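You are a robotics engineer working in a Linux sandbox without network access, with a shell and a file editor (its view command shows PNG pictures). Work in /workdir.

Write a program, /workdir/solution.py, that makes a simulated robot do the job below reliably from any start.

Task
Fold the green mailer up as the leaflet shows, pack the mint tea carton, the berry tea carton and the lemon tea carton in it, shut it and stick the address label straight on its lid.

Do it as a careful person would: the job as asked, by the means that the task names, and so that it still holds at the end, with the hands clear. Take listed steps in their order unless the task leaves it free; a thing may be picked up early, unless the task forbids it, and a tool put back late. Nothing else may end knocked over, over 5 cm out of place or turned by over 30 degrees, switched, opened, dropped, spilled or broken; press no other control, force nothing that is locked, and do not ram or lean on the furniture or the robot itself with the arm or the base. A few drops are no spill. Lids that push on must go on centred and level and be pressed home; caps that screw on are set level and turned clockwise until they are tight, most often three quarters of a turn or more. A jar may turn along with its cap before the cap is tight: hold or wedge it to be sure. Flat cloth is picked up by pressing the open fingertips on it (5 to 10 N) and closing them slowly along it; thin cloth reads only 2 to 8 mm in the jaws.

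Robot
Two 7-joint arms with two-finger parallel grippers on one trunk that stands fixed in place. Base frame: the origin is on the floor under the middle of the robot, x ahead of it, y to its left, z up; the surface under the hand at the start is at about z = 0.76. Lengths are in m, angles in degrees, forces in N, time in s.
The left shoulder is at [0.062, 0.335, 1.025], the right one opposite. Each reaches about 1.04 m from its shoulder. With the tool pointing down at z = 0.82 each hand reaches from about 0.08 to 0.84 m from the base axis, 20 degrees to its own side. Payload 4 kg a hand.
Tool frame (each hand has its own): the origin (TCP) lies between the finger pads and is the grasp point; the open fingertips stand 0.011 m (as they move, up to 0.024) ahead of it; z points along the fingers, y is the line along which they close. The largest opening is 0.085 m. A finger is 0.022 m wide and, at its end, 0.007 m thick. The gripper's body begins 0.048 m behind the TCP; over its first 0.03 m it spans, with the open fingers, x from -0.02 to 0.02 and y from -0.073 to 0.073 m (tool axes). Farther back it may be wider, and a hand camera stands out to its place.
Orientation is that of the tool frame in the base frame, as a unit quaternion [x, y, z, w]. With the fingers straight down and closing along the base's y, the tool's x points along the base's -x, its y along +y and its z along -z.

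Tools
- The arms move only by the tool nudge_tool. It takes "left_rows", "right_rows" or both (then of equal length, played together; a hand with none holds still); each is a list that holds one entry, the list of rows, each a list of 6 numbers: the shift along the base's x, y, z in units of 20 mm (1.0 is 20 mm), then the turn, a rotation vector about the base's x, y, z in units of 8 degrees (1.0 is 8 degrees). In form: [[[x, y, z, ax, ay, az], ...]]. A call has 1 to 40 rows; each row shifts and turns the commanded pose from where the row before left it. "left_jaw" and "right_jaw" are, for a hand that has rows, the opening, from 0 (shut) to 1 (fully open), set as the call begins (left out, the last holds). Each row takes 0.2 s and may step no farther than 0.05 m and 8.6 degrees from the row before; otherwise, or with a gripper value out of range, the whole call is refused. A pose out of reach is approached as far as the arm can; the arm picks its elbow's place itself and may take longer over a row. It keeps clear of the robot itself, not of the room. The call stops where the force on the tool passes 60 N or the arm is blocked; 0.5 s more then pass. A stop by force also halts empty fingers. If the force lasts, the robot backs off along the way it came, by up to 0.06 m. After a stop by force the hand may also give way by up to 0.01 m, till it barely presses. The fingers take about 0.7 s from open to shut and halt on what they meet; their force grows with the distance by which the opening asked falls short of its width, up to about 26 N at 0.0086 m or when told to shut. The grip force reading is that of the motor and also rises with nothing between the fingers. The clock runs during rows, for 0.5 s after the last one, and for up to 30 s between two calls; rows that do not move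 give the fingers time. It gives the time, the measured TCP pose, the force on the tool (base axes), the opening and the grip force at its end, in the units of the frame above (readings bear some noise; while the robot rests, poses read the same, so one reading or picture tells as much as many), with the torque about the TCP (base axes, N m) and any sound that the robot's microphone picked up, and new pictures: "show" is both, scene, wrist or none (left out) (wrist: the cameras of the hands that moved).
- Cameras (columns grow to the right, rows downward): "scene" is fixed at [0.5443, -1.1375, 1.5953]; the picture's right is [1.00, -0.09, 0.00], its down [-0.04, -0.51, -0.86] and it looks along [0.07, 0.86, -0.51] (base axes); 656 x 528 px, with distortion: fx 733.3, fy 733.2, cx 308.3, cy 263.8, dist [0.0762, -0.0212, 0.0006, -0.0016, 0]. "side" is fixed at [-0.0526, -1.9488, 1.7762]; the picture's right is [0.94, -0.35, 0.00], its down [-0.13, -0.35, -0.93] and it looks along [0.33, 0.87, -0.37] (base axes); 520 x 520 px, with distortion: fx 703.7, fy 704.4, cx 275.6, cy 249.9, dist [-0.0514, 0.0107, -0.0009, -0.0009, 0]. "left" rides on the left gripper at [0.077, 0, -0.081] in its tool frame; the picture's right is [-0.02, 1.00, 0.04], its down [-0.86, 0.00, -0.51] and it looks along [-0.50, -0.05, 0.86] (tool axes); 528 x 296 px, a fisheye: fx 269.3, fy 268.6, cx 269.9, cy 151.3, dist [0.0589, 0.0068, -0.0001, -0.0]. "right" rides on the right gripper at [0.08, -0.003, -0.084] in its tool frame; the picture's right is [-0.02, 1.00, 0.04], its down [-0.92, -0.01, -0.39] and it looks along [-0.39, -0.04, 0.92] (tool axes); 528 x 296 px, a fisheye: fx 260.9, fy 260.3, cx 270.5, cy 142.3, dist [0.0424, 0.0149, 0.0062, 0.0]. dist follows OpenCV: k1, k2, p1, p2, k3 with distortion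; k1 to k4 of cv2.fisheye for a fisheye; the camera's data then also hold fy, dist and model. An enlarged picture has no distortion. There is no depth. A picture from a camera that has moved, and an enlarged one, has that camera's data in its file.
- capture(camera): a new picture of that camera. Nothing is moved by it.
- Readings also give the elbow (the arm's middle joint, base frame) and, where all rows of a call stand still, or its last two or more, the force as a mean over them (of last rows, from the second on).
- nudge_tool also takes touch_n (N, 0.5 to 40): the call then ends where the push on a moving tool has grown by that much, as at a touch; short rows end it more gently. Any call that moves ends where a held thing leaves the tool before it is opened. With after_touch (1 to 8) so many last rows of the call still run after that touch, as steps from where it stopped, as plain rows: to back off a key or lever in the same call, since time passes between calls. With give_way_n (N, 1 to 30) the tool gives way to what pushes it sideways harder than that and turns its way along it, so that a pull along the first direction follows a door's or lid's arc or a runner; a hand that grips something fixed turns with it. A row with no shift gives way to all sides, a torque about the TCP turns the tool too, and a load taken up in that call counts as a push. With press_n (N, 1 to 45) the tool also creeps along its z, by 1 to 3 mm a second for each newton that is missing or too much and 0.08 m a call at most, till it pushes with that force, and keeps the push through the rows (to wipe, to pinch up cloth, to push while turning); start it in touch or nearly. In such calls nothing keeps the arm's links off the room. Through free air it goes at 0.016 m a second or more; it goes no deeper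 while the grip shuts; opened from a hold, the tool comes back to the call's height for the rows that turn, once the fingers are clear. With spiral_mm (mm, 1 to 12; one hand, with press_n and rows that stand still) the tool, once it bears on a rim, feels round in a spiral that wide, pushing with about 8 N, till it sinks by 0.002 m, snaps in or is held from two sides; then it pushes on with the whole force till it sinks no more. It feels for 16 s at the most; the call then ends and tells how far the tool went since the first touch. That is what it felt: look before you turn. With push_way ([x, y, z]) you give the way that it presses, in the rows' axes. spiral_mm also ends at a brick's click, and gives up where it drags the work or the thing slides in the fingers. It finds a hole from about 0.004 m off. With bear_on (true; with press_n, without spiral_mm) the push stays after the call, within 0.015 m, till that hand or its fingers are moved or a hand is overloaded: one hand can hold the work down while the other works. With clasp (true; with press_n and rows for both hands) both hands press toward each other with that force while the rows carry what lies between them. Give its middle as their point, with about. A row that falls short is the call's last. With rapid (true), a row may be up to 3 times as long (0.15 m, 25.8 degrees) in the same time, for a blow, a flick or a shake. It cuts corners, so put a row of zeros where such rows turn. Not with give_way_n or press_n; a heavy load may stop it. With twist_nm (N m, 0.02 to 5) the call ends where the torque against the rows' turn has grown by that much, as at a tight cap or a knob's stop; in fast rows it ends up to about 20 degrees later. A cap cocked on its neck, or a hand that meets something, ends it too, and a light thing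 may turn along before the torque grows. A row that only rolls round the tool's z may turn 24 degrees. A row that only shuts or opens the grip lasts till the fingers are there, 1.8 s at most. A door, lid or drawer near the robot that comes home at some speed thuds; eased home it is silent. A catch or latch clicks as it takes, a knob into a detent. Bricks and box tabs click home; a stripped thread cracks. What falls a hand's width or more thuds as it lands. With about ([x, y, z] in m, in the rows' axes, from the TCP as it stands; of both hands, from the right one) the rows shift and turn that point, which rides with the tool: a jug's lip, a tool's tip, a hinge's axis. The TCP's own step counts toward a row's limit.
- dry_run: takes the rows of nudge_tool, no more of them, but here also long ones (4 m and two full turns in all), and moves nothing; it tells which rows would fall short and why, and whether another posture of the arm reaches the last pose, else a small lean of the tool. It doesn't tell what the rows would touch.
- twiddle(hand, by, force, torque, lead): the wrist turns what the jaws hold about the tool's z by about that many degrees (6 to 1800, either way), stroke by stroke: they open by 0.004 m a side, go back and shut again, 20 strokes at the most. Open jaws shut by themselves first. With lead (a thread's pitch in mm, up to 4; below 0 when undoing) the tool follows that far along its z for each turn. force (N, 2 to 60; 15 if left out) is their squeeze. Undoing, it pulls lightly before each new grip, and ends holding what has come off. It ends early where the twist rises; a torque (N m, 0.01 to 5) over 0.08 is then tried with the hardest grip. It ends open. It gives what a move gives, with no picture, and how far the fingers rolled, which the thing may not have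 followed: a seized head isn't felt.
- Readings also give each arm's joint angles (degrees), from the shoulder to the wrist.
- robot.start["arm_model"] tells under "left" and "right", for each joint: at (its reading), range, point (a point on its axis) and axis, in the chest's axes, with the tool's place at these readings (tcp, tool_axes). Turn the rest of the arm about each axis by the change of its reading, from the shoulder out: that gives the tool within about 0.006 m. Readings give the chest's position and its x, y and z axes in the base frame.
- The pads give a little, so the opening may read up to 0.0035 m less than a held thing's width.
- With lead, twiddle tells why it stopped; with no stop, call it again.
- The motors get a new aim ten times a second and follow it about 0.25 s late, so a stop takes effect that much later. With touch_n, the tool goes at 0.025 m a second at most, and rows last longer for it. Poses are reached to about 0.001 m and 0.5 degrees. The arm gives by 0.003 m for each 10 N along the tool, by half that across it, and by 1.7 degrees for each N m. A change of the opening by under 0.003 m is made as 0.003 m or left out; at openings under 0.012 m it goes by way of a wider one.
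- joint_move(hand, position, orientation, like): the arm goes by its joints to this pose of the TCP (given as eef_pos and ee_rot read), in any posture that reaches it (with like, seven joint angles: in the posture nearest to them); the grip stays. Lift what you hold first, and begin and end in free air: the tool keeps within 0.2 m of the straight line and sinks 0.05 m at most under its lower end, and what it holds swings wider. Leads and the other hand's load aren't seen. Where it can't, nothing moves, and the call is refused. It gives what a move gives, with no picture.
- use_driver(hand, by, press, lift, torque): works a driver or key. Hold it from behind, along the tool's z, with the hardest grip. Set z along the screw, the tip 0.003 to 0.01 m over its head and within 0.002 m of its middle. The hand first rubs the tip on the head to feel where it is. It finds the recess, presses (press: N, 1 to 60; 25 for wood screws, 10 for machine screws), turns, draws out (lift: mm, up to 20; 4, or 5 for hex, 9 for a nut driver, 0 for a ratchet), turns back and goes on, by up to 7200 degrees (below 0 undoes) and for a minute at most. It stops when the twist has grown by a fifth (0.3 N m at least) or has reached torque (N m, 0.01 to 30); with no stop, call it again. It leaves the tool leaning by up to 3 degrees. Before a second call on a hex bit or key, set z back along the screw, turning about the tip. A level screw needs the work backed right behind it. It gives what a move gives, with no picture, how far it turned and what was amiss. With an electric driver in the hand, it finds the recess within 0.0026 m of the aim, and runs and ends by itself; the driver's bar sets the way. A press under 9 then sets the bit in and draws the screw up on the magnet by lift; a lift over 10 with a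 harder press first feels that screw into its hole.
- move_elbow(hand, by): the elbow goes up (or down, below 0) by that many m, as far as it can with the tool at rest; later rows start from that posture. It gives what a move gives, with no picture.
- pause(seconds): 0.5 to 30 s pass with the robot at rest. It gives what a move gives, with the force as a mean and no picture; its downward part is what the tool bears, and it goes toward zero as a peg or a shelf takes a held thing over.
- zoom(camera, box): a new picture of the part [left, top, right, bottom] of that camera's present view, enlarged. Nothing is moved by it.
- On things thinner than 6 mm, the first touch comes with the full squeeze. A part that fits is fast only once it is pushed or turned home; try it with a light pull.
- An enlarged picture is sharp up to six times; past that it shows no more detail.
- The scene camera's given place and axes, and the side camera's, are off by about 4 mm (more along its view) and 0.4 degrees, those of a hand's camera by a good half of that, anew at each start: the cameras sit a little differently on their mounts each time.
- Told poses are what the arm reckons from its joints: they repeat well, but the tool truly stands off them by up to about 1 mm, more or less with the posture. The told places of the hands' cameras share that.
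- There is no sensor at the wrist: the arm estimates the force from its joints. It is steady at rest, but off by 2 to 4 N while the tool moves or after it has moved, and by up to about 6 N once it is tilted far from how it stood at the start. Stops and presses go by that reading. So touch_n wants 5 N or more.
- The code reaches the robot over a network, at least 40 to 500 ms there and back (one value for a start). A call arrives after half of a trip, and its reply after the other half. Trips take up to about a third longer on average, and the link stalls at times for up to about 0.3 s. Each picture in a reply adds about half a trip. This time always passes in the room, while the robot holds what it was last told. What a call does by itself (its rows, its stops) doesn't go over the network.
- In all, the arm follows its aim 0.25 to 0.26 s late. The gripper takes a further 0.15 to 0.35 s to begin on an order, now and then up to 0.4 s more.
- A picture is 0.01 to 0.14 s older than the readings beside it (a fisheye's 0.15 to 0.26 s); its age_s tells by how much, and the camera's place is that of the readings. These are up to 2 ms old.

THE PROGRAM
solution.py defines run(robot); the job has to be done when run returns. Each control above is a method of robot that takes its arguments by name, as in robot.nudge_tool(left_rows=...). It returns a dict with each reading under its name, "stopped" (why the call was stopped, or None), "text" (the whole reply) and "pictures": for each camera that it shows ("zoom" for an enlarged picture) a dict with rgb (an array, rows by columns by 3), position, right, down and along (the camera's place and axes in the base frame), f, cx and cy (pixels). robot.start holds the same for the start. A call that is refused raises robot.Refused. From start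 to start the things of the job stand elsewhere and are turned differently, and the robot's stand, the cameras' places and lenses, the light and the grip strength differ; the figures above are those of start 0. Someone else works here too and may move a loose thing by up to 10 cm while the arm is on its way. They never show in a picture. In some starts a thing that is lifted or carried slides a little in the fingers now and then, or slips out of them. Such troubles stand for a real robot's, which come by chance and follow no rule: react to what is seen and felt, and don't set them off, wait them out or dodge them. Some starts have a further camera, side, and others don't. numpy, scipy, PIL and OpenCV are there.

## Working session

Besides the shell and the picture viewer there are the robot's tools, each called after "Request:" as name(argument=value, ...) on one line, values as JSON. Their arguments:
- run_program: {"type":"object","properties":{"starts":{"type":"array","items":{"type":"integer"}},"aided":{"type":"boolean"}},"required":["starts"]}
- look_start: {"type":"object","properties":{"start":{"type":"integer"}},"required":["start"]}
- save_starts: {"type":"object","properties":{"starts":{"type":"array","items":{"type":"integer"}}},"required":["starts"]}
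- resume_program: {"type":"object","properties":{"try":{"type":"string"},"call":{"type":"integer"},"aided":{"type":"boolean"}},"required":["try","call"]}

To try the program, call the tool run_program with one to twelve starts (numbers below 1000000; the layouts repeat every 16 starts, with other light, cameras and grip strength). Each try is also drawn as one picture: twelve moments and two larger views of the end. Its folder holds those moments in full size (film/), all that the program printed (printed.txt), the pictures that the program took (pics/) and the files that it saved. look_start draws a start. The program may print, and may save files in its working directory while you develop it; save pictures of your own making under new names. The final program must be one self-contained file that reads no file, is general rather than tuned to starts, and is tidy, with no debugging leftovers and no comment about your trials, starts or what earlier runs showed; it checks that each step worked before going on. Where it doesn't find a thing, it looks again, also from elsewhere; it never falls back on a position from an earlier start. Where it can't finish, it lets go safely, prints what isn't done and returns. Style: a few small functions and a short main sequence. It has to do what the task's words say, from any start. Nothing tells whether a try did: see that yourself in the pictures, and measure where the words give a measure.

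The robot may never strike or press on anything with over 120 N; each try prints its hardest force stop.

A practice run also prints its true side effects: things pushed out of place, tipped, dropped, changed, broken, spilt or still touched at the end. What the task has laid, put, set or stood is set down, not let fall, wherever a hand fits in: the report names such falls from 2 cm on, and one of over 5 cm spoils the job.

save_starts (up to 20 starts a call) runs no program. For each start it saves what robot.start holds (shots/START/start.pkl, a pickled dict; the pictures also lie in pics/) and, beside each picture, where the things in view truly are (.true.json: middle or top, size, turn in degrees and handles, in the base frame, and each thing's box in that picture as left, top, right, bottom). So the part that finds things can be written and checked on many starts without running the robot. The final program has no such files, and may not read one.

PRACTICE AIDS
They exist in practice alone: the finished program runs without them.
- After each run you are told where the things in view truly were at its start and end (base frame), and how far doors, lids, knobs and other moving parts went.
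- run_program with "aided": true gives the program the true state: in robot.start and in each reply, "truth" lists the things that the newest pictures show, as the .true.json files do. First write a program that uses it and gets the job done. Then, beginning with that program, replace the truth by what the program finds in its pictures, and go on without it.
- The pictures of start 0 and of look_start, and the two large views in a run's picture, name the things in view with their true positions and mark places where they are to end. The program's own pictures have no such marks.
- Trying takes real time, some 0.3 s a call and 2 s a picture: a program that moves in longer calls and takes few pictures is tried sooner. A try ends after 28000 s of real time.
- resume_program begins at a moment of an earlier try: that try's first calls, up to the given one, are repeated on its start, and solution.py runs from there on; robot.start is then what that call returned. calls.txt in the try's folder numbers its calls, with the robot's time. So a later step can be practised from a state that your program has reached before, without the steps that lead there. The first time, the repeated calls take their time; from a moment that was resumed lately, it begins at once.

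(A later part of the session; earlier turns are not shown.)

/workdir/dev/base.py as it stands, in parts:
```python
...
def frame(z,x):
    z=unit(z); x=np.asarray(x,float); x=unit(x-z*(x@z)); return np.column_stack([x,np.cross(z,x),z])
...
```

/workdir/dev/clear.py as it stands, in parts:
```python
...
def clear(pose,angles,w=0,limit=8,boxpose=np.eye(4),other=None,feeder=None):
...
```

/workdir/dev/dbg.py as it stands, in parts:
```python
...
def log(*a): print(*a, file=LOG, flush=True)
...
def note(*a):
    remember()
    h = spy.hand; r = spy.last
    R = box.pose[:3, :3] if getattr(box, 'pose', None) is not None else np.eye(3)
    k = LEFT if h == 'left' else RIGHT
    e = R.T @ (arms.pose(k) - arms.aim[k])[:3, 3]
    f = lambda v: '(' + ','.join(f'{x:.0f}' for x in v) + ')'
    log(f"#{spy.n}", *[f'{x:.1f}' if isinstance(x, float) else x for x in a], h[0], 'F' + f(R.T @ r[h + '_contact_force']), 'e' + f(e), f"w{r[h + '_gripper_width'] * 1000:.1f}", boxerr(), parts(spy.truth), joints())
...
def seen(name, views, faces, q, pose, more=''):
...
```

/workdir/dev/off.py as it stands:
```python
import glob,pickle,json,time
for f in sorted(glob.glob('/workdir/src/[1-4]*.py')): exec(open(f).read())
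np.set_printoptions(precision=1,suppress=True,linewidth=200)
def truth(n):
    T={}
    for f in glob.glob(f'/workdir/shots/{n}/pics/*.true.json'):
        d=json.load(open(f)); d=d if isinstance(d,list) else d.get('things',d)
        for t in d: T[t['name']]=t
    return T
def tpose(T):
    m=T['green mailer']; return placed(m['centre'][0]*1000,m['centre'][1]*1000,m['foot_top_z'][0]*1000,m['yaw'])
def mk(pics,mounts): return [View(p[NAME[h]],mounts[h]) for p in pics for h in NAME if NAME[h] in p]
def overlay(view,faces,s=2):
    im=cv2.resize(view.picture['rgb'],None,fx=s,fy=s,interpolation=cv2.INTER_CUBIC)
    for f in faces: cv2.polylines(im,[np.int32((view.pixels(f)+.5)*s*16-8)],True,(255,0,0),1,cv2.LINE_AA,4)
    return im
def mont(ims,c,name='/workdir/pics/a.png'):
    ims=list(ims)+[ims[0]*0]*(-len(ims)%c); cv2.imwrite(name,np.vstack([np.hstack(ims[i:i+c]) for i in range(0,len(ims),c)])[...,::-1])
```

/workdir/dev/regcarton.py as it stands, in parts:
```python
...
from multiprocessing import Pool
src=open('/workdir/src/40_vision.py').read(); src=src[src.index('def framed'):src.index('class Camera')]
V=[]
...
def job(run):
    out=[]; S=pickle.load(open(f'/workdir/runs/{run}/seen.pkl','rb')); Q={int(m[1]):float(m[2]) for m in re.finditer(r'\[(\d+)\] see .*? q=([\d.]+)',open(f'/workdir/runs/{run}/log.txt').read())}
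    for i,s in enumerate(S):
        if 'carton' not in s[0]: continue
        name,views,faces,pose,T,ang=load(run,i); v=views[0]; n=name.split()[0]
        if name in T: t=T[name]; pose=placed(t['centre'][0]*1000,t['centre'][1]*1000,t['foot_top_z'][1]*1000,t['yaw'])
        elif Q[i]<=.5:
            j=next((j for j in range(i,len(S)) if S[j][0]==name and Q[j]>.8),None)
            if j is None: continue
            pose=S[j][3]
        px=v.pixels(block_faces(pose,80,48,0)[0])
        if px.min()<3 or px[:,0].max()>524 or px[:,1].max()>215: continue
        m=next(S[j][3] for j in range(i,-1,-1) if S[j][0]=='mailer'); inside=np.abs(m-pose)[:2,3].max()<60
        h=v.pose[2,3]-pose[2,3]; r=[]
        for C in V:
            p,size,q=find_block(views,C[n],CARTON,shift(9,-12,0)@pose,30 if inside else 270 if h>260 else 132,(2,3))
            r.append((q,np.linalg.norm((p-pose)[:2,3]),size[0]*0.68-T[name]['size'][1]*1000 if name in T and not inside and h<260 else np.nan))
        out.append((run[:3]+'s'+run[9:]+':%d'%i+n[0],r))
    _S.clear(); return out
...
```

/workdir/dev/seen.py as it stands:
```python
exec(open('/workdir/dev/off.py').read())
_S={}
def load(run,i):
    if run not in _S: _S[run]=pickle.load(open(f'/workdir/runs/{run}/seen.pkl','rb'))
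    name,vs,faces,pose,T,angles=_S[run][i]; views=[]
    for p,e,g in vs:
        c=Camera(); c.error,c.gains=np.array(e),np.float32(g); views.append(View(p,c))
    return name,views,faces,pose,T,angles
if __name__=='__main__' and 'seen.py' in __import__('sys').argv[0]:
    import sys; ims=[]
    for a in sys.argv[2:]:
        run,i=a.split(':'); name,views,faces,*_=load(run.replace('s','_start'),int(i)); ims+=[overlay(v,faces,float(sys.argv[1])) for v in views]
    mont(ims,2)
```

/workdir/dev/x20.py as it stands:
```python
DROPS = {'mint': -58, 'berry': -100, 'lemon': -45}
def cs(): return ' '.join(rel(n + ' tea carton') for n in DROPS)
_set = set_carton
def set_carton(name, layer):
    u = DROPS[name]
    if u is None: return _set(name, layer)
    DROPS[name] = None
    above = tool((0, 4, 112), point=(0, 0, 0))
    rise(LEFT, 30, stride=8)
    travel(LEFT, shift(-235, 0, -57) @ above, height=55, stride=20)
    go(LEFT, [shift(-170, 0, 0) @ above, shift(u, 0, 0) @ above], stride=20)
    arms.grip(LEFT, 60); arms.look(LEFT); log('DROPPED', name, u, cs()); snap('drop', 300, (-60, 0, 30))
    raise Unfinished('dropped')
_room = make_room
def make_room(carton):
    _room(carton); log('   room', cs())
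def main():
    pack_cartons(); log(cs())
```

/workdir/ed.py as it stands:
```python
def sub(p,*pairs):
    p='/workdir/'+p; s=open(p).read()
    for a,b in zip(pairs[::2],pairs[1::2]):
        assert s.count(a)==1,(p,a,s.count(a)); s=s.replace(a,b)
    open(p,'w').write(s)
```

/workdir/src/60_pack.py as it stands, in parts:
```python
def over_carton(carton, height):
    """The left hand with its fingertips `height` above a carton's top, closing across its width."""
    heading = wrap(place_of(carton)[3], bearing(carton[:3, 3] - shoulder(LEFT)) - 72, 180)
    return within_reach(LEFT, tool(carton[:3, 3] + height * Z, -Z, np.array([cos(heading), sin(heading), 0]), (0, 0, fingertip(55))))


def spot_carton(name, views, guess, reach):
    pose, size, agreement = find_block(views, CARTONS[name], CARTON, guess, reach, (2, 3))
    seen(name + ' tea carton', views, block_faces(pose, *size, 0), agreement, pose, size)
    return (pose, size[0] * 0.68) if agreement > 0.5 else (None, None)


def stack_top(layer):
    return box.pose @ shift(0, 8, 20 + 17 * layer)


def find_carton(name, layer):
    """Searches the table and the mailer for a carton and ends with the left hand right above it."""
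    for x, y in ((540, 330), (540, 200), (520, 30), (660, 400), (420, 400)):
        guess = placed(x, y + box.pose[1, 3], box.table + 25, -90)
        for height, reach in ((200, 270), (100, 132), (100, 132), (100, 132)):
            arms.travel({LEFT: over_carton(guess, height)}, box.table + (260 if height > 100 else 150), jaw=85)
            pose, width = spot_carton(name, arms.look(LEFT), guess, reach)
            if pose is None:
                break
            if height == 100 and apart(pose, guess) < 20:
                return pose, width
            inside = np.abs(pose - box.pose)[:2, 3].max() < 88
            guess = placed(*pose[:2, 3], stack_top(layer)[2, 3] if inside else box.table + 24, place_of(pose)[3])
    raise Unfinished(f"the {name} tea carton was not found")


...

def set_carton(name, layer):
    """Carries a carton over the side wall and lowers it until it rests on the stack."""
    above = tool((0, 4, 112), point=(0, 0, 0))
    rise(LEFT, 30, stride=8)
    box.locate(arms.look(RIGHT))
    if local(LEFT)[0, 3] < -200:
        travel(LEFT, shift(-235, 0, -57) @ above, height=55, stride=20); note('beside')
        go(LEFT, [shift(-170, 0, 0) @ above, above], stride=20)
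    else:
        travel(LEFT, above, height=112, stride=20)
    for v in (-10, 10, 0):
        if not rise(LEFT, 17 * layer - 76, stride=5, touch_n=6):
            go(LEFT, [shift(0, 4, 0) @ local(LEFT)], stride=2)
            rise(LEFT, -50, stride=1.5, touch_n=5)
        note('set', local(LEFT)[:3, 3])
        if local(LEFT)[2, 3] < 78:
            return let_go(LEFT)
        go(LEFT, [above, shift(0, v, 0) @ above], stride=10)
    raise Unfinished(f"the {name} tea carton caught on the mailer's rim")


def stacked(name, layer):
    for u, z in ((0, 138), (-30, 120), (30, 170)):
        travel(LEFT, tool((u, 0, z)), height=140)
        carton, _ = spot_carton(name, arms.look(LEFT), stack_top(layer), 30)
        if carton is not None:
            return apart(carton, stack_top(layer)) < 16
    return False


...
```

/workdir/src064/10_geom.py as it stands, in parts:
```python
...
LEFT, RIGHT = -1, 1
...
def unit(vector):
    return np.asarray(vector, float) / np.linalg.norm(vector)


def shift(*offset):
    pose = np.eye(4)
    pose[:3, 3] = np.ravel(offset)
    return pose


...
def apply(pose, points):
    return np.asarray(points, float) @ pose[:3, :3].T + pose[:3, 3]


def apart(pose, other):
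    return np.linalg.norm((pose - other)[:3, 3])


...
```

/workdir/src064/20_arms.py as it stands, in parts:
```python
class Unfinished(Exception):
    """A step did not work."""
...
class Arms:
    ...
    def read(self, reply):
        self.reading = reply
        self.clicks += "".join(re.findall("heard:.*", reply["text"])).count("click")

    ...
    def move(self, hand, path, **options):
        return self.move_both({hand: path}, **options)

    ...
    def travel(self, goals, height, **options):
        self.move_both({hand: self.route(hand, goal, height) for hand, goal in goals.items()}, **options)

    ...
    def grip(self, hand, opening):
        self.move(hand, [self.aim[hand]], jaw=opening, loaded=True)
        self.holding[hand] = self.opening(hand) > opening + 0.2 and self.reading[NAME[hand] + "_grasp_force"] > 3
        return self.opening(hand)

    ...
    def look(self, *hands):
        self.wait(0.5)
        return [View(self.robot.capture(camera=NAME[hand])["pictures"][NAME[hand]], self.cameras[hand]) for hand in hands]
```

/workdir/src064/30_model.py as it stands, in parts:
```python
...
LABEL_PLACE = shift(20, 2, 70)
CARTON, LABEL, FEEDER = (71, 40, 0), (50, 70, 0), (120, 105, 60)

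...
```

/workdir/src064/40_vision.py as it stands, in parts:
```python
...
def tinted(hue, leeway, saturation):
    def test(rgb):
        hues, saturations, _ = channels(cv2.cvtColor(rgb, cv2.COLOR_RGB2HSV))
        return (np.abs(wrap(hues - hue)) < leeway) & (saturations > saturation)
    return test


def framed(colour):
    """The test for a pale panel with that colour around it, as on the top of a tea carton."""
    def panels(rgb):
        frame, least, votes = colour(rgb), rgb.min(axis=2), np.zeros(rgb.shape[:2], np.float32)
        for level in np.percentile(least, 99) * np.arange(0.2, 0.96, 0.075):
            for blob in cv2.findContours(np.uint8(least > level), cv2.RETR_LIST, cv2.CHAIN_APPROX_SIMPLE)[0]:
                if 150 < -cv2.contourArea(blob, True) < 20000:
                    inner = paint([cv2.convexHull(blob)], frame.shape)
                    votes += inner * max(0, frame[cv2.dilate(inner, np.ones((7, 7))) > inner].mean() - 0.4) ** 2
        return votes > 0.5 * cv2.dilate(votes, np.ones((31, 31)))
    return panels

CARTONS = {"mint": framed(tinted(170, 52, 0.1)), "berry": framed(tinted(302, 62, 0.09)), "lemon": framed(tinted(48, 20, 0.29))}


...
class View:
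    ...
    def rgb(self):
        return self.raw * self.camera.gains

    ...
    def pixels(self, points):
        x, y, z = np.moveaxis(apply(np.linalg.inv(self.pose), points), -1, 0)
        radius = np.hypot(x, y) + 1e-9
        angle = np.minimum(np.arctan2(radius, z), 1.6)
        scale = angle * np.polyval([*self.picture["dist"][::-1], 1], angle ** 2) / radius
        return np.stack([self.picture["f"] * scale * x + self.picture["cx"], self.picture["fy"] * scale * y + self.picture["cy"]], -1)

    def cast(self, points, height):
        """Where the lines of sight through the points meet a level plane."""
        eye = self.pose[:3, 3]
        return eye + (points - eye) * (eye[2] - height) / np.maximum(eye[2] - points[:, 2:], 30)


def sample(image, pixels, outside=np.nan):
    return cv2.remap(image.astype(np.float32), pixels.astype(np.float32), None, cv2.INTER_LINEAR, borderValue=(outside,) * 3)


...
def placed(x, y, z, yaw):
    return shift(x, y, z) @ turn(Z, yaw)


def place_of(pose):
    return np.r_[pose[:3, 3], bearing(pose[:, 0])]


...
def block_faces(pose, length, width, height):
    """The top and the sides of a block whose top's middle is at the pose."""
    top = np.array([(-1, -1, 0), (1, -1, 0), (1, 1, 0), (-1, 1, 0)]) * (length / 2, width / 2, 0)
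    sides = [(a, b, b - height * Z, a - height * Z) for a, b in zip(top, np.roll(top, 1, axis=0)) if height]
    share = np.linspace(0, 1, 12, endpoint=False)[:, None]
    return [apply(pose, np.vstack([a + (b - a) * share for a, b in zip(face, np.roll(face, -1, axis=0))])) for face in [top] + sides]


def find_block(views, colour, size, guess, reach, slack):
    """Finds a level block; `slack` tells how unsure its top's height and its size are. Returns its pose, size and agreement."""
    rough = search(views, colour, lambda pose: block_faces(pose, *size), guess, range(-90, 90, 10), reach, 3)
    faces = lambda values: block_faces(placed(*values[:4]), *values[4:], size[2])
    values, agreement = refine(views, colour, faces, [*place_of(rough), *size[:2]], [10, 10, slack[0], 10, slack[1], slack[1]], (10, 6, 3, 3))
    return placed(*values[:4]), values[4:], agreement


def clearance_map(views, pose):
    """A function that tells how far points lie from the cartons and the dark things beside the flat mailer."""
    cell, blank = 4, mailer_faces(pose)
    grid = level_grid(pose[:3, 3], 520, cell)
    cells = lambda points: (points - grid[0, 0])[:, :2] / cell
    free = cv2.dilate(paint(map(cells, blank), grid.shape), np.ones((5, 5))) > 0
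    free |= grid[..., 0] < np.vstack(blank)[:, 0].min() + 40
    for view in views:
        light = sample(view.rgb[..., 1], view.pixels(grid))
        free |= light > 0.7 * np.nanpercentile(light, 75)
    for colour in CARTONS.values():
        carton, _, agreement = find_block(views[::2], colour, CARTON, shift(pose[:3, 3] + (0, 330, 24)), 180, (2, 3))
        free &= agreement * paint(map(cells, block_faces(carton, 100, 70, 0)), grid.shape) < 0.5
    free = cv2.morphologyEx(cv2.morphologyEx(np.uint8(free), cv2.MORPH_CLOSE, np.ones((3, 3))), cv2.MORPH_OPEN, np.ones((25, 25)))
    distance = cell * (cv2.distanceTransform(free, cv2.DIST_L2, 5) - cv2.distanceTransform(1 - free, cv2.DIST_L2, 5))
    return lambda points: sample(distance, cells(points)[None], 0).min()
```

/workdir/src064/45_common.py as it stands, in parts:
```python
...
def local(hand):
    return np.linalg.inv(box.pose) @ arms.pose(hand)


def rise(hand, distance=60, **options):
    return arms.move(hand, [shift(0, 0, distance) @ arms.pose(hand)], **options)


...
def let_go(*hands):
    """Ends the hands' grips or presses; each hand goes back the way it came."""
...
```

View /workdir/pics/a.png

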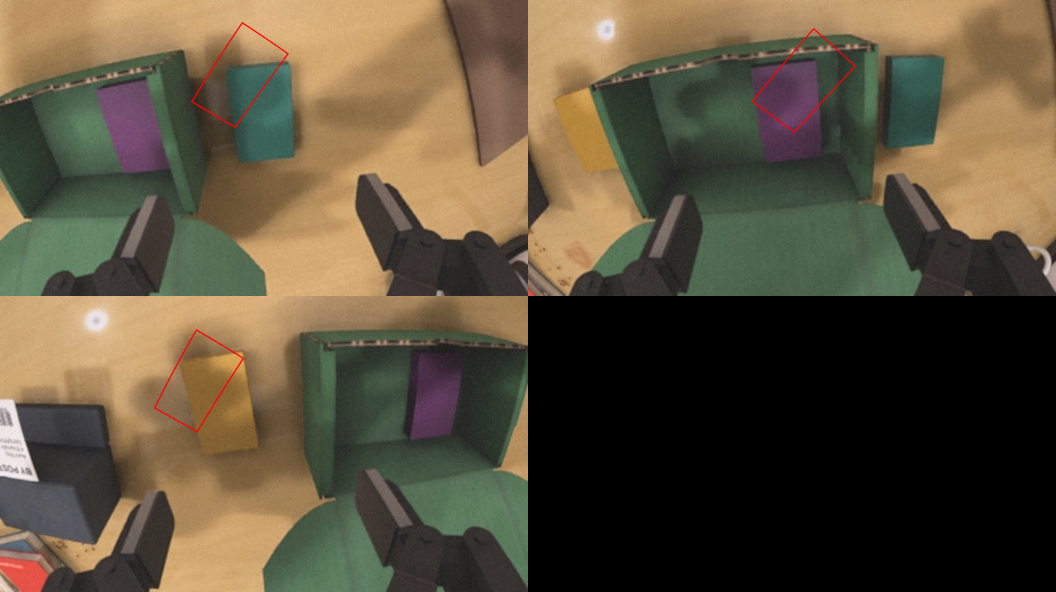

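```bash
cd /workdir && cat > /tmp/t.py <<'E'
exec(open('/workdir/dev/seen.py').read())
import os,re
np.set_printoptions(precision=3)
chroma=lambda rgb: rgb/(rgb.sum(-1,keepdims=True)+1e-6)
def shade(v,pose,size): return np.median(chroma(sample(v.rgb,v.pixels(block_faces(pose,*size,0)[0])[None]))[0],axis=0)
run='066_start10012'
for i,j in ((2,7),(4,8),(6,9)):
    name,views,faces,pose,T,_=load(run,i); f=faces[0]; size=np.array([np.linalg.norm(f[12]-f[0]),np.linalg.norm(f[24]-f[12])])
    _,v2,_,_,T,_=load(run,j); t=T[name]; P=placed(t['centre'][0]*1000,t['centre'][1]*1000,t['foot_top_z'][1]*1000,t['yaw'])
    print(name,[shade(views[0],pose,size+d) for d in (4,6,8)],'bottom',shade(v2[0],P,(50,30)),'around',shade(v2[0],P,(96,70)))
# frame shade against surroundings in other runs
out={}
for d in sorted(glob.glob('/workdir/runs/06[2-4]_start*')):
    run=os.path.basename(d); S=pickle.load(open(d+'/seen.pkl','rb')); Q={int(m[1]):float(m[2]) for m in re.finditer(r'\[(\d+)\] see .*? q=([\d.]+)',open(d+'/log.txt').read())}
    for n in CARTONS:
        I=[i for i,s in enumerate(S) if s[0].startswith(n) and Q[i]>.6]
        if len(I)<3: continue
        name,views,faces,pose,*_=load(run,I[1]); f=faces[0]; size=np.array([np.linalg.norm(f[12]-f[0]),np.linalg.norm(f[24]-f[12])]); s=shade(views[0],pose,size+6)
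        _,v2,f2,p2,*_=load(run,I[-1]); dist=np.linalg.norm(chroma(cv2.GaussianBlur(v2[0].rgb,(0,0),1))-s,axis=2)
        out.setdefault(n,[]).append((np.linalg.norm(shade(v2[0],p2,size+6)-s),np.percentile(dist,5),np.percentile(dist,20)))
    _S.clear()
for n,a in out.items(): print(n,'same/5%/20%\n',np.percentile(a,[0,25,50,75,100],axis=0).T)
E
python3 /tmp/t.py
```

```text
mint tea carton [array([0.239, 0.395, 0.368], dtype=float32), array([0.241, 0.393, 0.368], dtype=float32), array([0.262, 0.382, 0.356], dtype=float32)] bottom [0.218 0.406 0.376] around [0.398 0.354 0.246]
berry tea carton [array([0.363, 0.261, 0.379], dtype=float32), array([0.364, 0.262, 0.378], dtype=float32), array([0.365, 0.276, 0.362], dtype=float32)] bottom [0.355 0.256 0.389] around [0.291 0.378 0.329]
lemon tea carton [array([0.432, 0.367, 0.202], dtype=float32), array([0.428, 0.367, 0.204], dtype=float32), array([0.422, 0.362, 0.216], dtype=float32)] bottom [0.442 0.366 0.193] around [0.399 0.354 0.247]
mint same/5%/20%
 [[0.003 0.008 0.015 0.028 0.059]
 [0.031 0.041 0.053 0.057 0.065]
 [0.041 0.06  0.063 0.068 0.083]]
lemon same/5%/20%
 [[nan nan nan nan nan]
 [nan nan nan nan nan]
 [nan nan nan nan nan]]
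berry same/5%/20%
 [[0.01  0.024 0.029 0.04  0.05 ]
 [0.054 0.071 0.076 0.087 0.098]
 [0.069 0.077 0.085 0.101 0.115]]
```

```bash
cd /workdir && cat > dev/evalplain.py <<'E'
exec(open('/workdir/dev/seen.py').read())
import os,re
from multiprocessing import Pool
def richest(*weights):
    def test(rgb):
        share = cv2.GaussianBlur(rgb @ np.float32(weights) / (rgb.sum(axis=2) + 30), (0, 0), 1)
        return share > np.percentile(share, (85, 99.5)).mean()
    return test
PL={'mint':richest(-1,0.2,0.8),'berry':richest(1,-2,1),'lemon':richest(1,1,-2)}
np.set_printoptions(precision=2)
for run,idx in (('066_start10012',(7,8,9)),('065_start10012',(5,10,15))):
    for i in idx:
        _,views,_,pose,T,_=load(run,i)
        for n in PL:
            t=T.get(n+' tea carton')
            if t and t['tilt']>90:
                P=placed(t['centre'][0]*1000,t['centre'][1]*1000,t['foot_top_z'][1]*1000,t['yaw']); p,s,q=find_block(views,PL[n],(81,49,17),shift(20,30,5)@P,270 if run<'066' else 132,(2,3)); print(run[:3],i,n,round(q,2),place_of(np.linalg.inv(P)@p),s)
def job(run):
    S=pickle.load(open(f'/workdir/runs/{run}/seen.pkl','rb')); out=[]; Q={int(m[1]):float(m[2]) for m in re.finditer(r'\[(\d+)\] see .*? q=([\d.]+)',open(f'/workdir/runs/{run}/log.txt').read())}
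    for i,s in enumerate(S):
        if 'carton' not in s[0]: continue
        _,views,_,pose,*_=load(run,i); v=views[0]; m=next(S[j][3] for j in range(i,-1,-1) if S[j][0]=='mailer')
        if v.pose[2,3]-m[2,3]<290: continue
        g=shift(*v.cast(apply(v.pose,[(0,0,200.)]),m[2,3]+25)[0])
        for n in PL:
            p,sz,q=find_block(views,PL[n],(81,49,17),g,270,(2,3)); d=min([np.linalg.norm((p-k[3])[:2,3]) for j,k in enumerate(S) if k[0].startswith(n) and Q[j]>.6] or [0])
            out.append((run[:3]+'s'+run[9:]+':%d'%i,n,q,d,sz))
    _S.clear(); return out
R=sum(Pool(2).map(job,[os.path.basename(d) for d in sorted(glob.glob('/workdir/runs/06[2-4]_start*'))]),[])
for n in PL:
    print(n,'true',np.percentile([r[2] for r in R if r[1]==n and r[3]<15],[0,25,50,75,100]),'false',np.percentile([r[2] for r in R if r[1]==n and r[3]>45],[50,75,90,100]),[(r[0],round(r[2],2),r[4].round()) for r in R if r[1]==n and r[3]>45 and r[2]>.6][:6])
E
time python3 dev/evalplain.py | sed 's/np.float64//g; s/array//g'
```

```text
066 7 mint 0.89 [-1.77 -0.03  4.11 -0.02] [77.3  47.52]
066 7 berry 0.75 [ 1.02  0.58  3.42 -0.03] [77.23 41.77]
066 7 lemon 0.19 [-92.26 131.65   5.   -21.55] [80.89 48.86]
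066 8 mint 0.71 [-2.38 -0.06  3.65 -0.07] [79.07 40.49]
066 8 berry 0.96 [1.28 0.61 4.01 0.21] [76.81 47.94]
066 8 lemon 0.63 [-2.77  6.13  4.31  0.16] [79.68 47.38]
066 9 mint 0.48 [160.23 -12.51   5.34 -23.96] [80.84 48.98]
066 9 berry 0.51 [1.26 3.35 3.85 0.81] [76.9  44.76]
066 9 lemon 0.94 [-2.5   0.94  4.31 -0.77] [78.73 47.35]
mint true [0.65 0.81 0.9  0.93 0.95] false [0.3  0.41 0.51 0.66] [('062s8029:21', (0.66), ([84., 50.])), ('063s9064:33', (0.65), ([79., 38.])), ('064s10008:28', (0.66), ([81., 49.]))]
berry true [0.17 0.76 0.88 0.93 0.99] false [0.34 0.41 0.48 0.61] [('063s9064:71', (0.61), ([78., 37.]))]
lemon true [0.17 0.47 0.79 0.9  0.98] false [0.39 0.47 0.54 0.62] [('062s6026:31', (0.62), ([101.,  54.])), ('063s9064:37', (0.62), ([77., 46.])), ('063s9064:45', (0.61), ([80., 46.]))]
real	0m14.028s
user	0m25.319s
sys	0m0.781s
```

```bash
cd /workdir && python3 - <<'E'
from ed import sub
sub('src/40_vision.py',
'''CARTONS = {"mint": framed(tinted(170, 52, 0.1)), "berry": framed(tinted(302, 62, 0.09)), "lemon": framed(tinted(48, 20, 0.29))}
''','''def richest(*weights):
    """The test for what is richest in a colour, as the bare underside of a tea carton is."""
    def test(rgb):
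        share = cv2.GaussianBlur(rgb @ np.float32(weights) / (rgb.sum(axis=2) + 30), (0, 0), 1)
        return share > np.percentile(share, (85, 99.5)).mean()
    return test


CARTONS = {"mint": framed(tinted(170, 52, 0.1)), "berry": framed(tinted(302, 62, 0.09)), "lemon": framed(tinted(48, 20, 0.29))}
UNDERSIDES = {"mint": richest(-1, 0.2, 0.8), "berry": richest(1, -2, 1), "lemon": richest(1, 1, -2)}
''',
'find_block(views[::2], colour, CARTON,','find_block(views[::2], colour, CARTON_PANEL,')
sub('src/30_model.py','CARTON, LABEL, FEEDER = (71, 40, 0),','CARTON, CARTON_PANEL, LABEL, FEEDER = (81, 49, 17), (71, 40, 0),')
sub('src/60_pack.py',
'''    pose, size, agreement = find_block(views, CARTONS[name], CARTON, guess, reach, (2, 3))
    seen(name + ' tea carton', views, block_faces(pose, *size, 0), agreement, pose, size)
    return (pose, size[0] * 0.68) if agreement > 0.5 else (None, None)
''','''    """The pose and width of a carton, found by the panel on its top or, if it has turned over, by its colour."""
    for colour, shape, needed, ratio in ((CARTONS[name], CARTON_PANEL, 0.5, 0.68), (UNDERSIDES[name], CARTON, 0.7, 0.63)):
        pose, size, agreement = find_block(views, colour, shape, guess, reach, (2, 3))
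        seen(name + ' tea carton', views, block_faces(pose, *size, 0), agreement, pose, size)
        if agreement > needed:
            return pose, size[0] * ratio
    return None, None
''')
E
sed -i 's/,CARTON,/,CARTON_PANEL,/' dev/regcarton.py; sed -i 's/arms.grip(LEFT, 60); arms.look(LEFT); log/arms.grip(LEFT, 60); arms.wait(1.5); arms.look(LEFT); log/; s/; snap(.drop., 300, (-60, 0, 30))//' dev/x20.py; ./mk.sh x20 064_start10012 216
```

```text
state 216 for call 216
```

Request:
resume_program(try="064_start10012", call=216, aided=true)

```text
start 10012: the program ran to its end; ended at 1064 s after 261 calls; force stops 0; side effects: tea mint was dropped, not set down; tea lemon was dropped, not set down; mint tea carton was let fall 6 cm into its place; lemon tea carton was let fall 9 cm into its place; picture: runs/067_start10012/film.png
truly, at the start (base frame, m): green mailer middle [0.532, 0.079, 0.766], turned -49.0 degrees; mint tea carton middle [0.399, 0.383, 0.78], turned 102.0 degrees; green mailer inside top [0.535, 0.082, 0.767], turned -49.0 degrees; berry tea carton middle [0.469, 0.389, 0.78], turned -82.0 degrees; lemon tea carton middle [0.561, 0.438, 0.78], turned 117.0 degrees; address label middle [0.487, -0.322, 0.84], turned -101.0 degrees; green mailer right front ear middle [0.537, -0.06, 0.766], turned to -0.0 degrees (shut 90.0, open 0.0); green mailer right outer wall middle [0.612, -0.014, 0.766], turned to -0.0 degrees (shut 90.0, open 0.0); green mailer right wall top middle [0.636, -0.042, 0.766], turned to 0.0 degrees (shut 90.0, open 0.0); water jug middle [0.662, 0.636, 0.869], turned 110.0 degrees; green mailer right inner wall middle [0.66, -0.07, 0.766], turned to 0.0 degrees (shut 90.0, open 0.0); green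 mailer front wall middle [0.465, 0.022, 0.766], turned to 0.0 degrees (shut 90.0, open 0.0); tea carton board middle [0.486, 0.413, 0.768], turned -64.0 degrees; green mailer right back ear middle [0.669, 0.053, 0.766], turned to 0.0 degrees (shut 90.0, open 0.0); label feeder middle [0.534, -0.332, 0.802], turned -101.0 degrees; green mailer back wall middle [0.599, 0.137, 0.766], turned to -0.0 degrees (shut 90.0, open 0.0)
truly, at the end (base frame, m): green mailer middle [0.517, 0.004, 0.766], turned -91.0 degrees; mint tea carton middle [0.523, 0.004, 0.775], turned -1.0 degrees; green mailer inside top [0.521, 0.004, 0.767], turned -91.0 degrees; berry tea carton middle [0.527, 0.003, 0.791], turned 180.0 degrees; lemon tea carton middle [0.525, 0.055, 0.775], turned -1.0 degrees; address label middle [0.487, -0.322, 0.84], turned -101.0 degrees; green mailer right lid wing middle [0.594, -0.099, 0.88], turned to -0.4 degrees (shut 90.0, open 0.0); green mailer right wall top middle [0.515, -0.081, 0.834], turned to 83.2 degrees (shut 90.0, open 0.0); green mailer right outer wall middle [0.515, -0.084, 0.8], turned to 89.6 degrees (shut 90.0, open 0.0); green mailer right inner wall middle [0.515, -0.077, 0.801], turned to 96.2 degrees (shut 90.0, open 0.0); green mailer tuck flap middle [0.635, 0.002, 0.953], turned to -0.0 degrees (shut 90.0, open 0.0); green mailer lid middle [0.596, 0.003, 0.88], turned to -26.9 degrees (shut 90.0, open 0.0); tea carton board middle [0.486, 0.413, 0.768], turned -64.0 degrees; green mailer front wall middle [0.463, 0.005, 0.799], turned to 89.3 degrees (shut 90.0, open 0.0); label feeder middle [0.534, -0.332, 0.802], turned -101.0 degrees; green mailer back wall middle [0.571, 0.003, 0.8], turned to 89.2 degrees (shut 90.0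, open 0.0)
truly, parts that move: green mailer right front ear turns from 90 (shut) to 0 (open) degrees: -0 at the start, -0 to 89.5 on the way, 89.5 at the end; green mailer right outer wall turns from 90 (shut) to 0 (open) degrees: -0 at the start, -0 to 89.6 on the way, 89.6 at the end; green mailer right wall top turns from 90 (shut) to 0 (open) degrees: 0 at the start, 0 to 83.2 on the way, 83.2 at the end; green mailer right inner wall turns from 90 (shut) to 0 (open) degrees: 0 at the start, 0 to 96.2 on the way, 96.2 at the end; green mailer front wall turns from 90 (shut) to 0 (open) degrees: 0 at the start, 0 to 89.3 on the way, 89.3 at the end; green mailer right back ear turns from 90 (shut) to 0 (open) degrees: 0 at the start, 0 to 89.5 on the way, 89.5 at the end; green mailer back wall turns from 90 (shut) to 0 (open) degrees: -0 at the start, -0 to 89.2 on the way, 89.2 at the end; green mailer right lid wing turns from 90 (shut) to 0 (open) degrees: -0.4 at the start, -0.4 to -0.4 on the way, -0.4 at the end
```

```bash
cd /workdir && grep -v "q=0.[0-4]\|see mailer" runs/067_start10012/log.txt | sed 's/ F=89.*//; s/ size 83x50//; s/  */ /g' | cut -c1-120 | head -64
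```

```text
#223 [1] see mint te q=1.00 [-371.7 -123.5 25.2 13.1] err [-2.3 -1.2 1.6 -0.2] tilt 0 [72.3 40. ]
#226 [2] see mint te q=1.00 [-372.1 -125.5 24.2 13. ] err [-1.4 0.6 0.7 -0.3] tilt 0 [72.3 39.5]
#228 down 17.3 l F(1,0,0) e(0,0,0) w57.2 box(1,1,2,0,t0) B=89
#230 grasped 49.1 19.2 l F(1,1,0) e(-0,-0,0) w49.0 box(1,1,2,0,t0) B=89
DROPPED mint -58 mint [-12. 5. 19. 90.] t180 berry [-382. -55. 24. 9.] t0 lemon [-433. 36. 24. -152.] t0
 RETRY pack_carton dropped
#245 [6] see mint te q=0.53 [-105.8 99.8 24.9 -72.1] err [94.3 93.8 6.4 17.6] tilt 180 [80.9 48.3]
#248 [8] see mint te q=0.90 [-10.2 5.3 24.7 90.4] err [-0.7 -1.3 6.1 0.1] tilt 180 [80. 45.3]
#251 [10] see mint te q=0.88 [-11.9 5.6 19.4 90.2] err [-0.4 0.4 0.9 -0.1] tilt 180 [77.5 48.1]
#253 down 17.0 l F(-0,0,2) e(0,0,0) w56.9 box(1,1,2,0,t0) B=89
#255 grasped 48.8 18.6 l F(2,-1,-0) e(0,-1,0) w48.2 box(1,1,2,0,t0) B=89
#262 set [-0.5 7.9 25.6] l F(0,1,-0) e(0,0,0) w48.2 box(-1,2,2,0,t0) B=89
#267 [13] see mint te q=0.81 [-0.5 8.5 19.4 89.7] err [ 0.2 -0. 0.9 -0.3] tilt 180 [77.9 48.5]
#270 [14] see berry t q=1.00 [-381.6 -51.9 25.2 8.9] err [ 2. 0.6 1.7 -0.1] tilt 0 [72.5 39.9]
#273 [15] see berry t q=1.00 [-382.5 -53. 24.2 8.8] err [ 1. -0.4 0.7 -0.2] tilt 0 [72.4 39.6]
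#275 down 17.4 l F(-0,-1,0) e(0,0,0) w57.2 box(-1,2,2,0,t0) B=89
#277 grasped 49.2 18.8 l F(0,2,-0) e(-0,-1,0) w47.9 box(-1,2,2,0,t0) B=89
DROPPED berry -100 mint [ 1. 6. 19. 90.] t180 berry [-100. 4. 106. -90.] t0 lemon [-433. 36. 24. -152.] t0
 RETRY pack_carton dropped
#292 [19] see berry t q=0.67 [-145.5 0.6 24.8 -82. ] [80.2 48.2]
#295 [21] see berry t q=0.68 [-139.6 -0.3 24.7 -81.9] [79.9 46.2]
 RETRY pick_carton the berry tea carton was not found
#307 [29] see berry t q=0.68 [-145.4 0.5 24.8 -82. ] [80. 48.1]
#310 [31] see berry t q=0.67 [-139.8 -0.1 24.7 -81.8] [79.9 46. ]
 RETRY pick_carton the berry tea carton was not found
#322 [39] see berry t q=0.79 [-145.4 0.2 24.8 -81.2] [80. 48.3]
#325 [41] see berry t q=0.94 [-146.6 -3.8 23.4 -82. ] [78.1 47.1]
#327 down -0.2 l F(-0,1,-1) e(0,0,0) w57.2 
#329 grasped 49.2 0.0 l F(2,0,-0) e(0,0,0) w43.2 
#332 shuffled 4.1 l F(2,0,3) e(-0,0,1) w0.0 box(1,2,2,0,t0) B=89
 room mint [-0. 6. 19. 90.] t180 berry [-175. -2. 16. -83.] t180 lemon [-435. 36. 24. -152.] t0
 RETRY pick_carton the fingers missed the berry tea carton
 RETRY pack_carton the fingers missed the berry tea carton
#340 [45] see berry t q=0.69 [-176.1 -0.5 24.8 -84.5] err [-0.2 2.3 9.3 -0.6] tilt 180 [79.8 47.7]
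#343 [47] see berry t q=0.81 [-170.6 -0.8 24.7 -84.4] err [ 0.6 7.8 9.2 -0.4] tilt 180 [80. 45.5]
#346 [49] see berry t q=0.94 [-178. -4.5 23.4 -84.7] err [ 3.5 -0. 7.9 -0.7] tilt 180 [78. 47.4]
#348 down 24.1 l F(-1,-1,3) e(0,0,2) w57.6 box(1,2,2,0,t0) B=89
#350 grasped 49.2 18.4 l F(-1,1,3) e(-0,-0,-1) w47.9 box(1,2,2,0,t0) B=89
#357 set [-0.3 8. 39.8] l F(-1,-1,0) e(0,0,0) w47.9 box(-1,1,2,0,t0) B=89
#362 [52] see berry t q=0.91 [-0.6 10.8 36.2 90.5] err [0.4 0.1 1.6 0.4] tilt 180 [76.7 48.6]
#365 [53] see lemon t q=1.00 [-433. 36.4 25.3 28. ] err [-1.7 1.5 1.8 -0.1] tilt 0 [73.8 40.5]
#368 [54] see lemon t q=0.85 [-433.7 36.9 24.2 28. ] err [-1.4 0.7 0.7 -0.1] tilt 0 [72.3 39.8]
#370 down 17.4 l F(1,-1,1) e(0,0,0) w57.2 box(-1,1,2,0,t0)
#372 grasped 49.2 18.7 l F(-0,0,0) e(0,0,1) w49.0 box(-1,1,2,0,t0)
DROPPED lemon -45 mint [-0. 6. 19. 90.] t180 berry [ 1. 10. 35. -89.] t180 lemon [-51. 7. 19. 90.] t0
 RETRY pack_carton dropped
 RETRY pick_carton the lemon tea carton was not found
#399 [66] see lemon t q=0.53 [-294.7 85. 26.6 -0.6] err [ 77.1 242.9 8. 89.3] tilt 0 [87.5 57.6]
 RETRY pick_carton the lemon tea carton was not found
#414 [76] see lemon t q=0.52 [-297.3 88.8 26.2 3.3] err [ 80.9 245.5 7.7 -86.8] tilt 0 [87.9 52.9]
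 RETRY pick_carton the lemon tea carton was not found
 RETRY pack_carton the lemon tea carton was not found
#429 [86] see lemon t q=0.50 [-295.1 86.6 26.9 1.1] err [ 78.8 243.3 8.4 -89. ] tilt 0 [91.6 54.2]
 RETRY pick_carton the lemon tea carton was not found
#444 [96] see lemon t q=0.52 [-291.3 88.5 26.1 6.1] err [ 80.6 239.5 7.6 -84. ] tilt 0 [87.2 53.7]
 RETRY pick_carton the lemon tea carton was not found
 RETRY pick_carton the lemon tea carton was not found
 RETRY pack_carton the lemon tea carton was not found
<run_path>.Unfinished: the lemon tea carton was not found ['run1372', 'main1428', 'pack_cartons1174', 'persist652', 'pac
 all:
RESULT mint [-0. 6. 19. 90.] t180 berry [ 1. 10. 35. -89.] t180 lemon [-51. 7. 19. 90.] t0 addre [326. -24. 76. -10.] t0
```

```bash
cd /workdir && python3 - <<'E'
from ed import sub
s=open('src/60_pack.py').read()
a=s.index('def find_carton'); b=s.index('def set_carton')
new='''def aside(carton):
    """How far a carton lies to the right of the mailer's middle."""
    return apply(np.linalg.inv(box.pose), carton[:3, 3])[0]


def inside(carton):
    return np.linalg.norm((carton - box.pose)[:2, 3]) < 75


def find_carton(name, layer):
    """Searches the table and the mailer for a carton and ends with the left hand right above it."""
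    for x, y, yaw in ((540, 330, -90), (540, 200, -90), (520, 85, 0), (520, 0, 0), (660, 400, -90), (420, 400, -90)):
        guess = placed(x, y + box.pose[1, 3], box.table + 25, yaw)
        for height, reach in ((200, 270 if yaw else 132), (100, 132), (100, 132), (100, 132)):
            arms.travel({LEFT: over_carton(guess, height)}, box.table + (260 if height > 100 else 150), jaw=85)
            pose, width = spot_carton(name, arms.look(LEFT), guess, reach)
            if pose is None:
                break
            if height == 100 and apart(pose, guess) < 20:
                return pose, width
            guess = placed(*pose[:2, 3], stack_top(layer)[2, 3] if inside(pose) else box.table + 24, place_of(pose)[3])
    raise Unfinished(f"the {name} tea carton was not found")


def slide_carton(carton, *offsets):
    """Draws a carton by its top through these level offsets."""
    arms.move(LEFT, [shift(14 * unit(offsets[0])) @ over_carton(carton, height) for height in [60] * 5 + [20]], jaw=0)
    arms.exits[LEFT] = None, [(0, 0, -90)]
    rise(LEFT, -60, stride=1.5, touch_n=6)
    arms.move(LEFT, [shift(offset - Z) @ arms.pose(LEFT) for offset in (0, *offsets)], stride=4); note('shuffled', local(LEFT)[:3, 3])
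    let_go(LEFT)


def make_room(carton):
    """Slides a carton away from the mailer's side wall, or else to and fro between its neighbours."""
    if abs(aside(carton)) < 165:
        slide_carton(carton, (175 * np.sign(aside(carton)) - aside(carton)) * box.pose[:3, 0])
    else:
        slide_carton(carton, *np.outer((18, -18, 0), carton[:3, 1]))


def pick_carton(name, layer):
    """Grips a carton; one that has slipped into the mailer is drawn toward the middle instead."""
    let_go(LEFT)
    carton, width = find_carton(name, layer)
    if inside(carton):
        limit = (25 if layer else 60) * (X + Y)
        return slide_carton(carton, np.clip((stack_top(layer) - carton)[:3, 3], -limit, limit))
    arms.move(LEFT, [over_carton(carton, 40)] * 4 + [over_carton(carton, 8)], jaw=width + 8)
    arms.exits[LEFT] = width + 8, [(0, 0, -90)]
    arms.move(LEFT, [over_carton(carton, -26)], stride=2, touch_n=6)
    depth = (over_carton(carton, 0) - arms.pose(LEFT))[2, 3]; note('down', depth)
    rise(LEFT, np.clip(depth - 13, 1, 3))
    arms.grip(LEFT, width - 6); note('grasped', width, arms.reading['left_grasp_force'])
    if not arms.holding[LEFT]:
        if depth < 10:
            make_room(carton)
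        raise Unfinished(f"the fingers missed the {name} tea carton")


'''
open('src/60_pack.py','w').write(s[:a]+new+s[b:])
sub('src/60_pack.py','stack_top(layer), 30)','stack_top(layer), 45)','stack_top(layer)) < 16','stack_top(layer)) < 34',
'''    set_carton(name, layer)
    if not stacked''','''    if arms.holding[LEFT]:
        set_carton(name, layer)
    if not stacked''')
sub('src/40_vision.py','''                    votes += inner * max(0, frame[cv2.dilate(inner, np.ones((7, 7))) > inner].mean() - 0.4) ** 2
''','''                    ring = cv2.dilate(inner, np.ones((7, 7))) > inner
                    if least[inner > 0].mean() > 1.15 * least[ring].mean():
                        votes += inner * max(0, frame[ring].mean() - 0.4) ** 2
''')
sub('dev/x20.py',"{'mint': -58, 'berry': -100, 'lemon': -45}","{'mint': -48, 'berry': -36, 'lemon': -70}",'''_room = make_room
def make_room(carton):
    _room(carton); log''','''_room = slide_carton
def slide_carton(*a):
    _room(*a); log''')
E
time python3 dev/regcarton.py "[('> 1.15 *','> 1.15 *')]" | sed 's/np.float64//g'; ./mk.sh x20 064_start10012 216
```

```text
552
0 q [0.   0.   0.88] err [  0.49  46.26 284.99] width [-1.72 -1.32 -0.46  0.35  2.57] [('062s4021:41l', (0.85), 6), ('063s9064:23m', (0.94), 13), ('064s10009:39l', (0.0), 256), ('064s10009:43l', (0.0), 92), ('064s10009:47l', (0.0), 255), ('064s10015:25b', (0.0), 156), ('066s10012:7m', (0.29), 144), ('066s10012:8b', (0.0), 42)]
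state 216 for call 216
real	0m48.860s
user	1m26.858s
sys	0m3.018s
```

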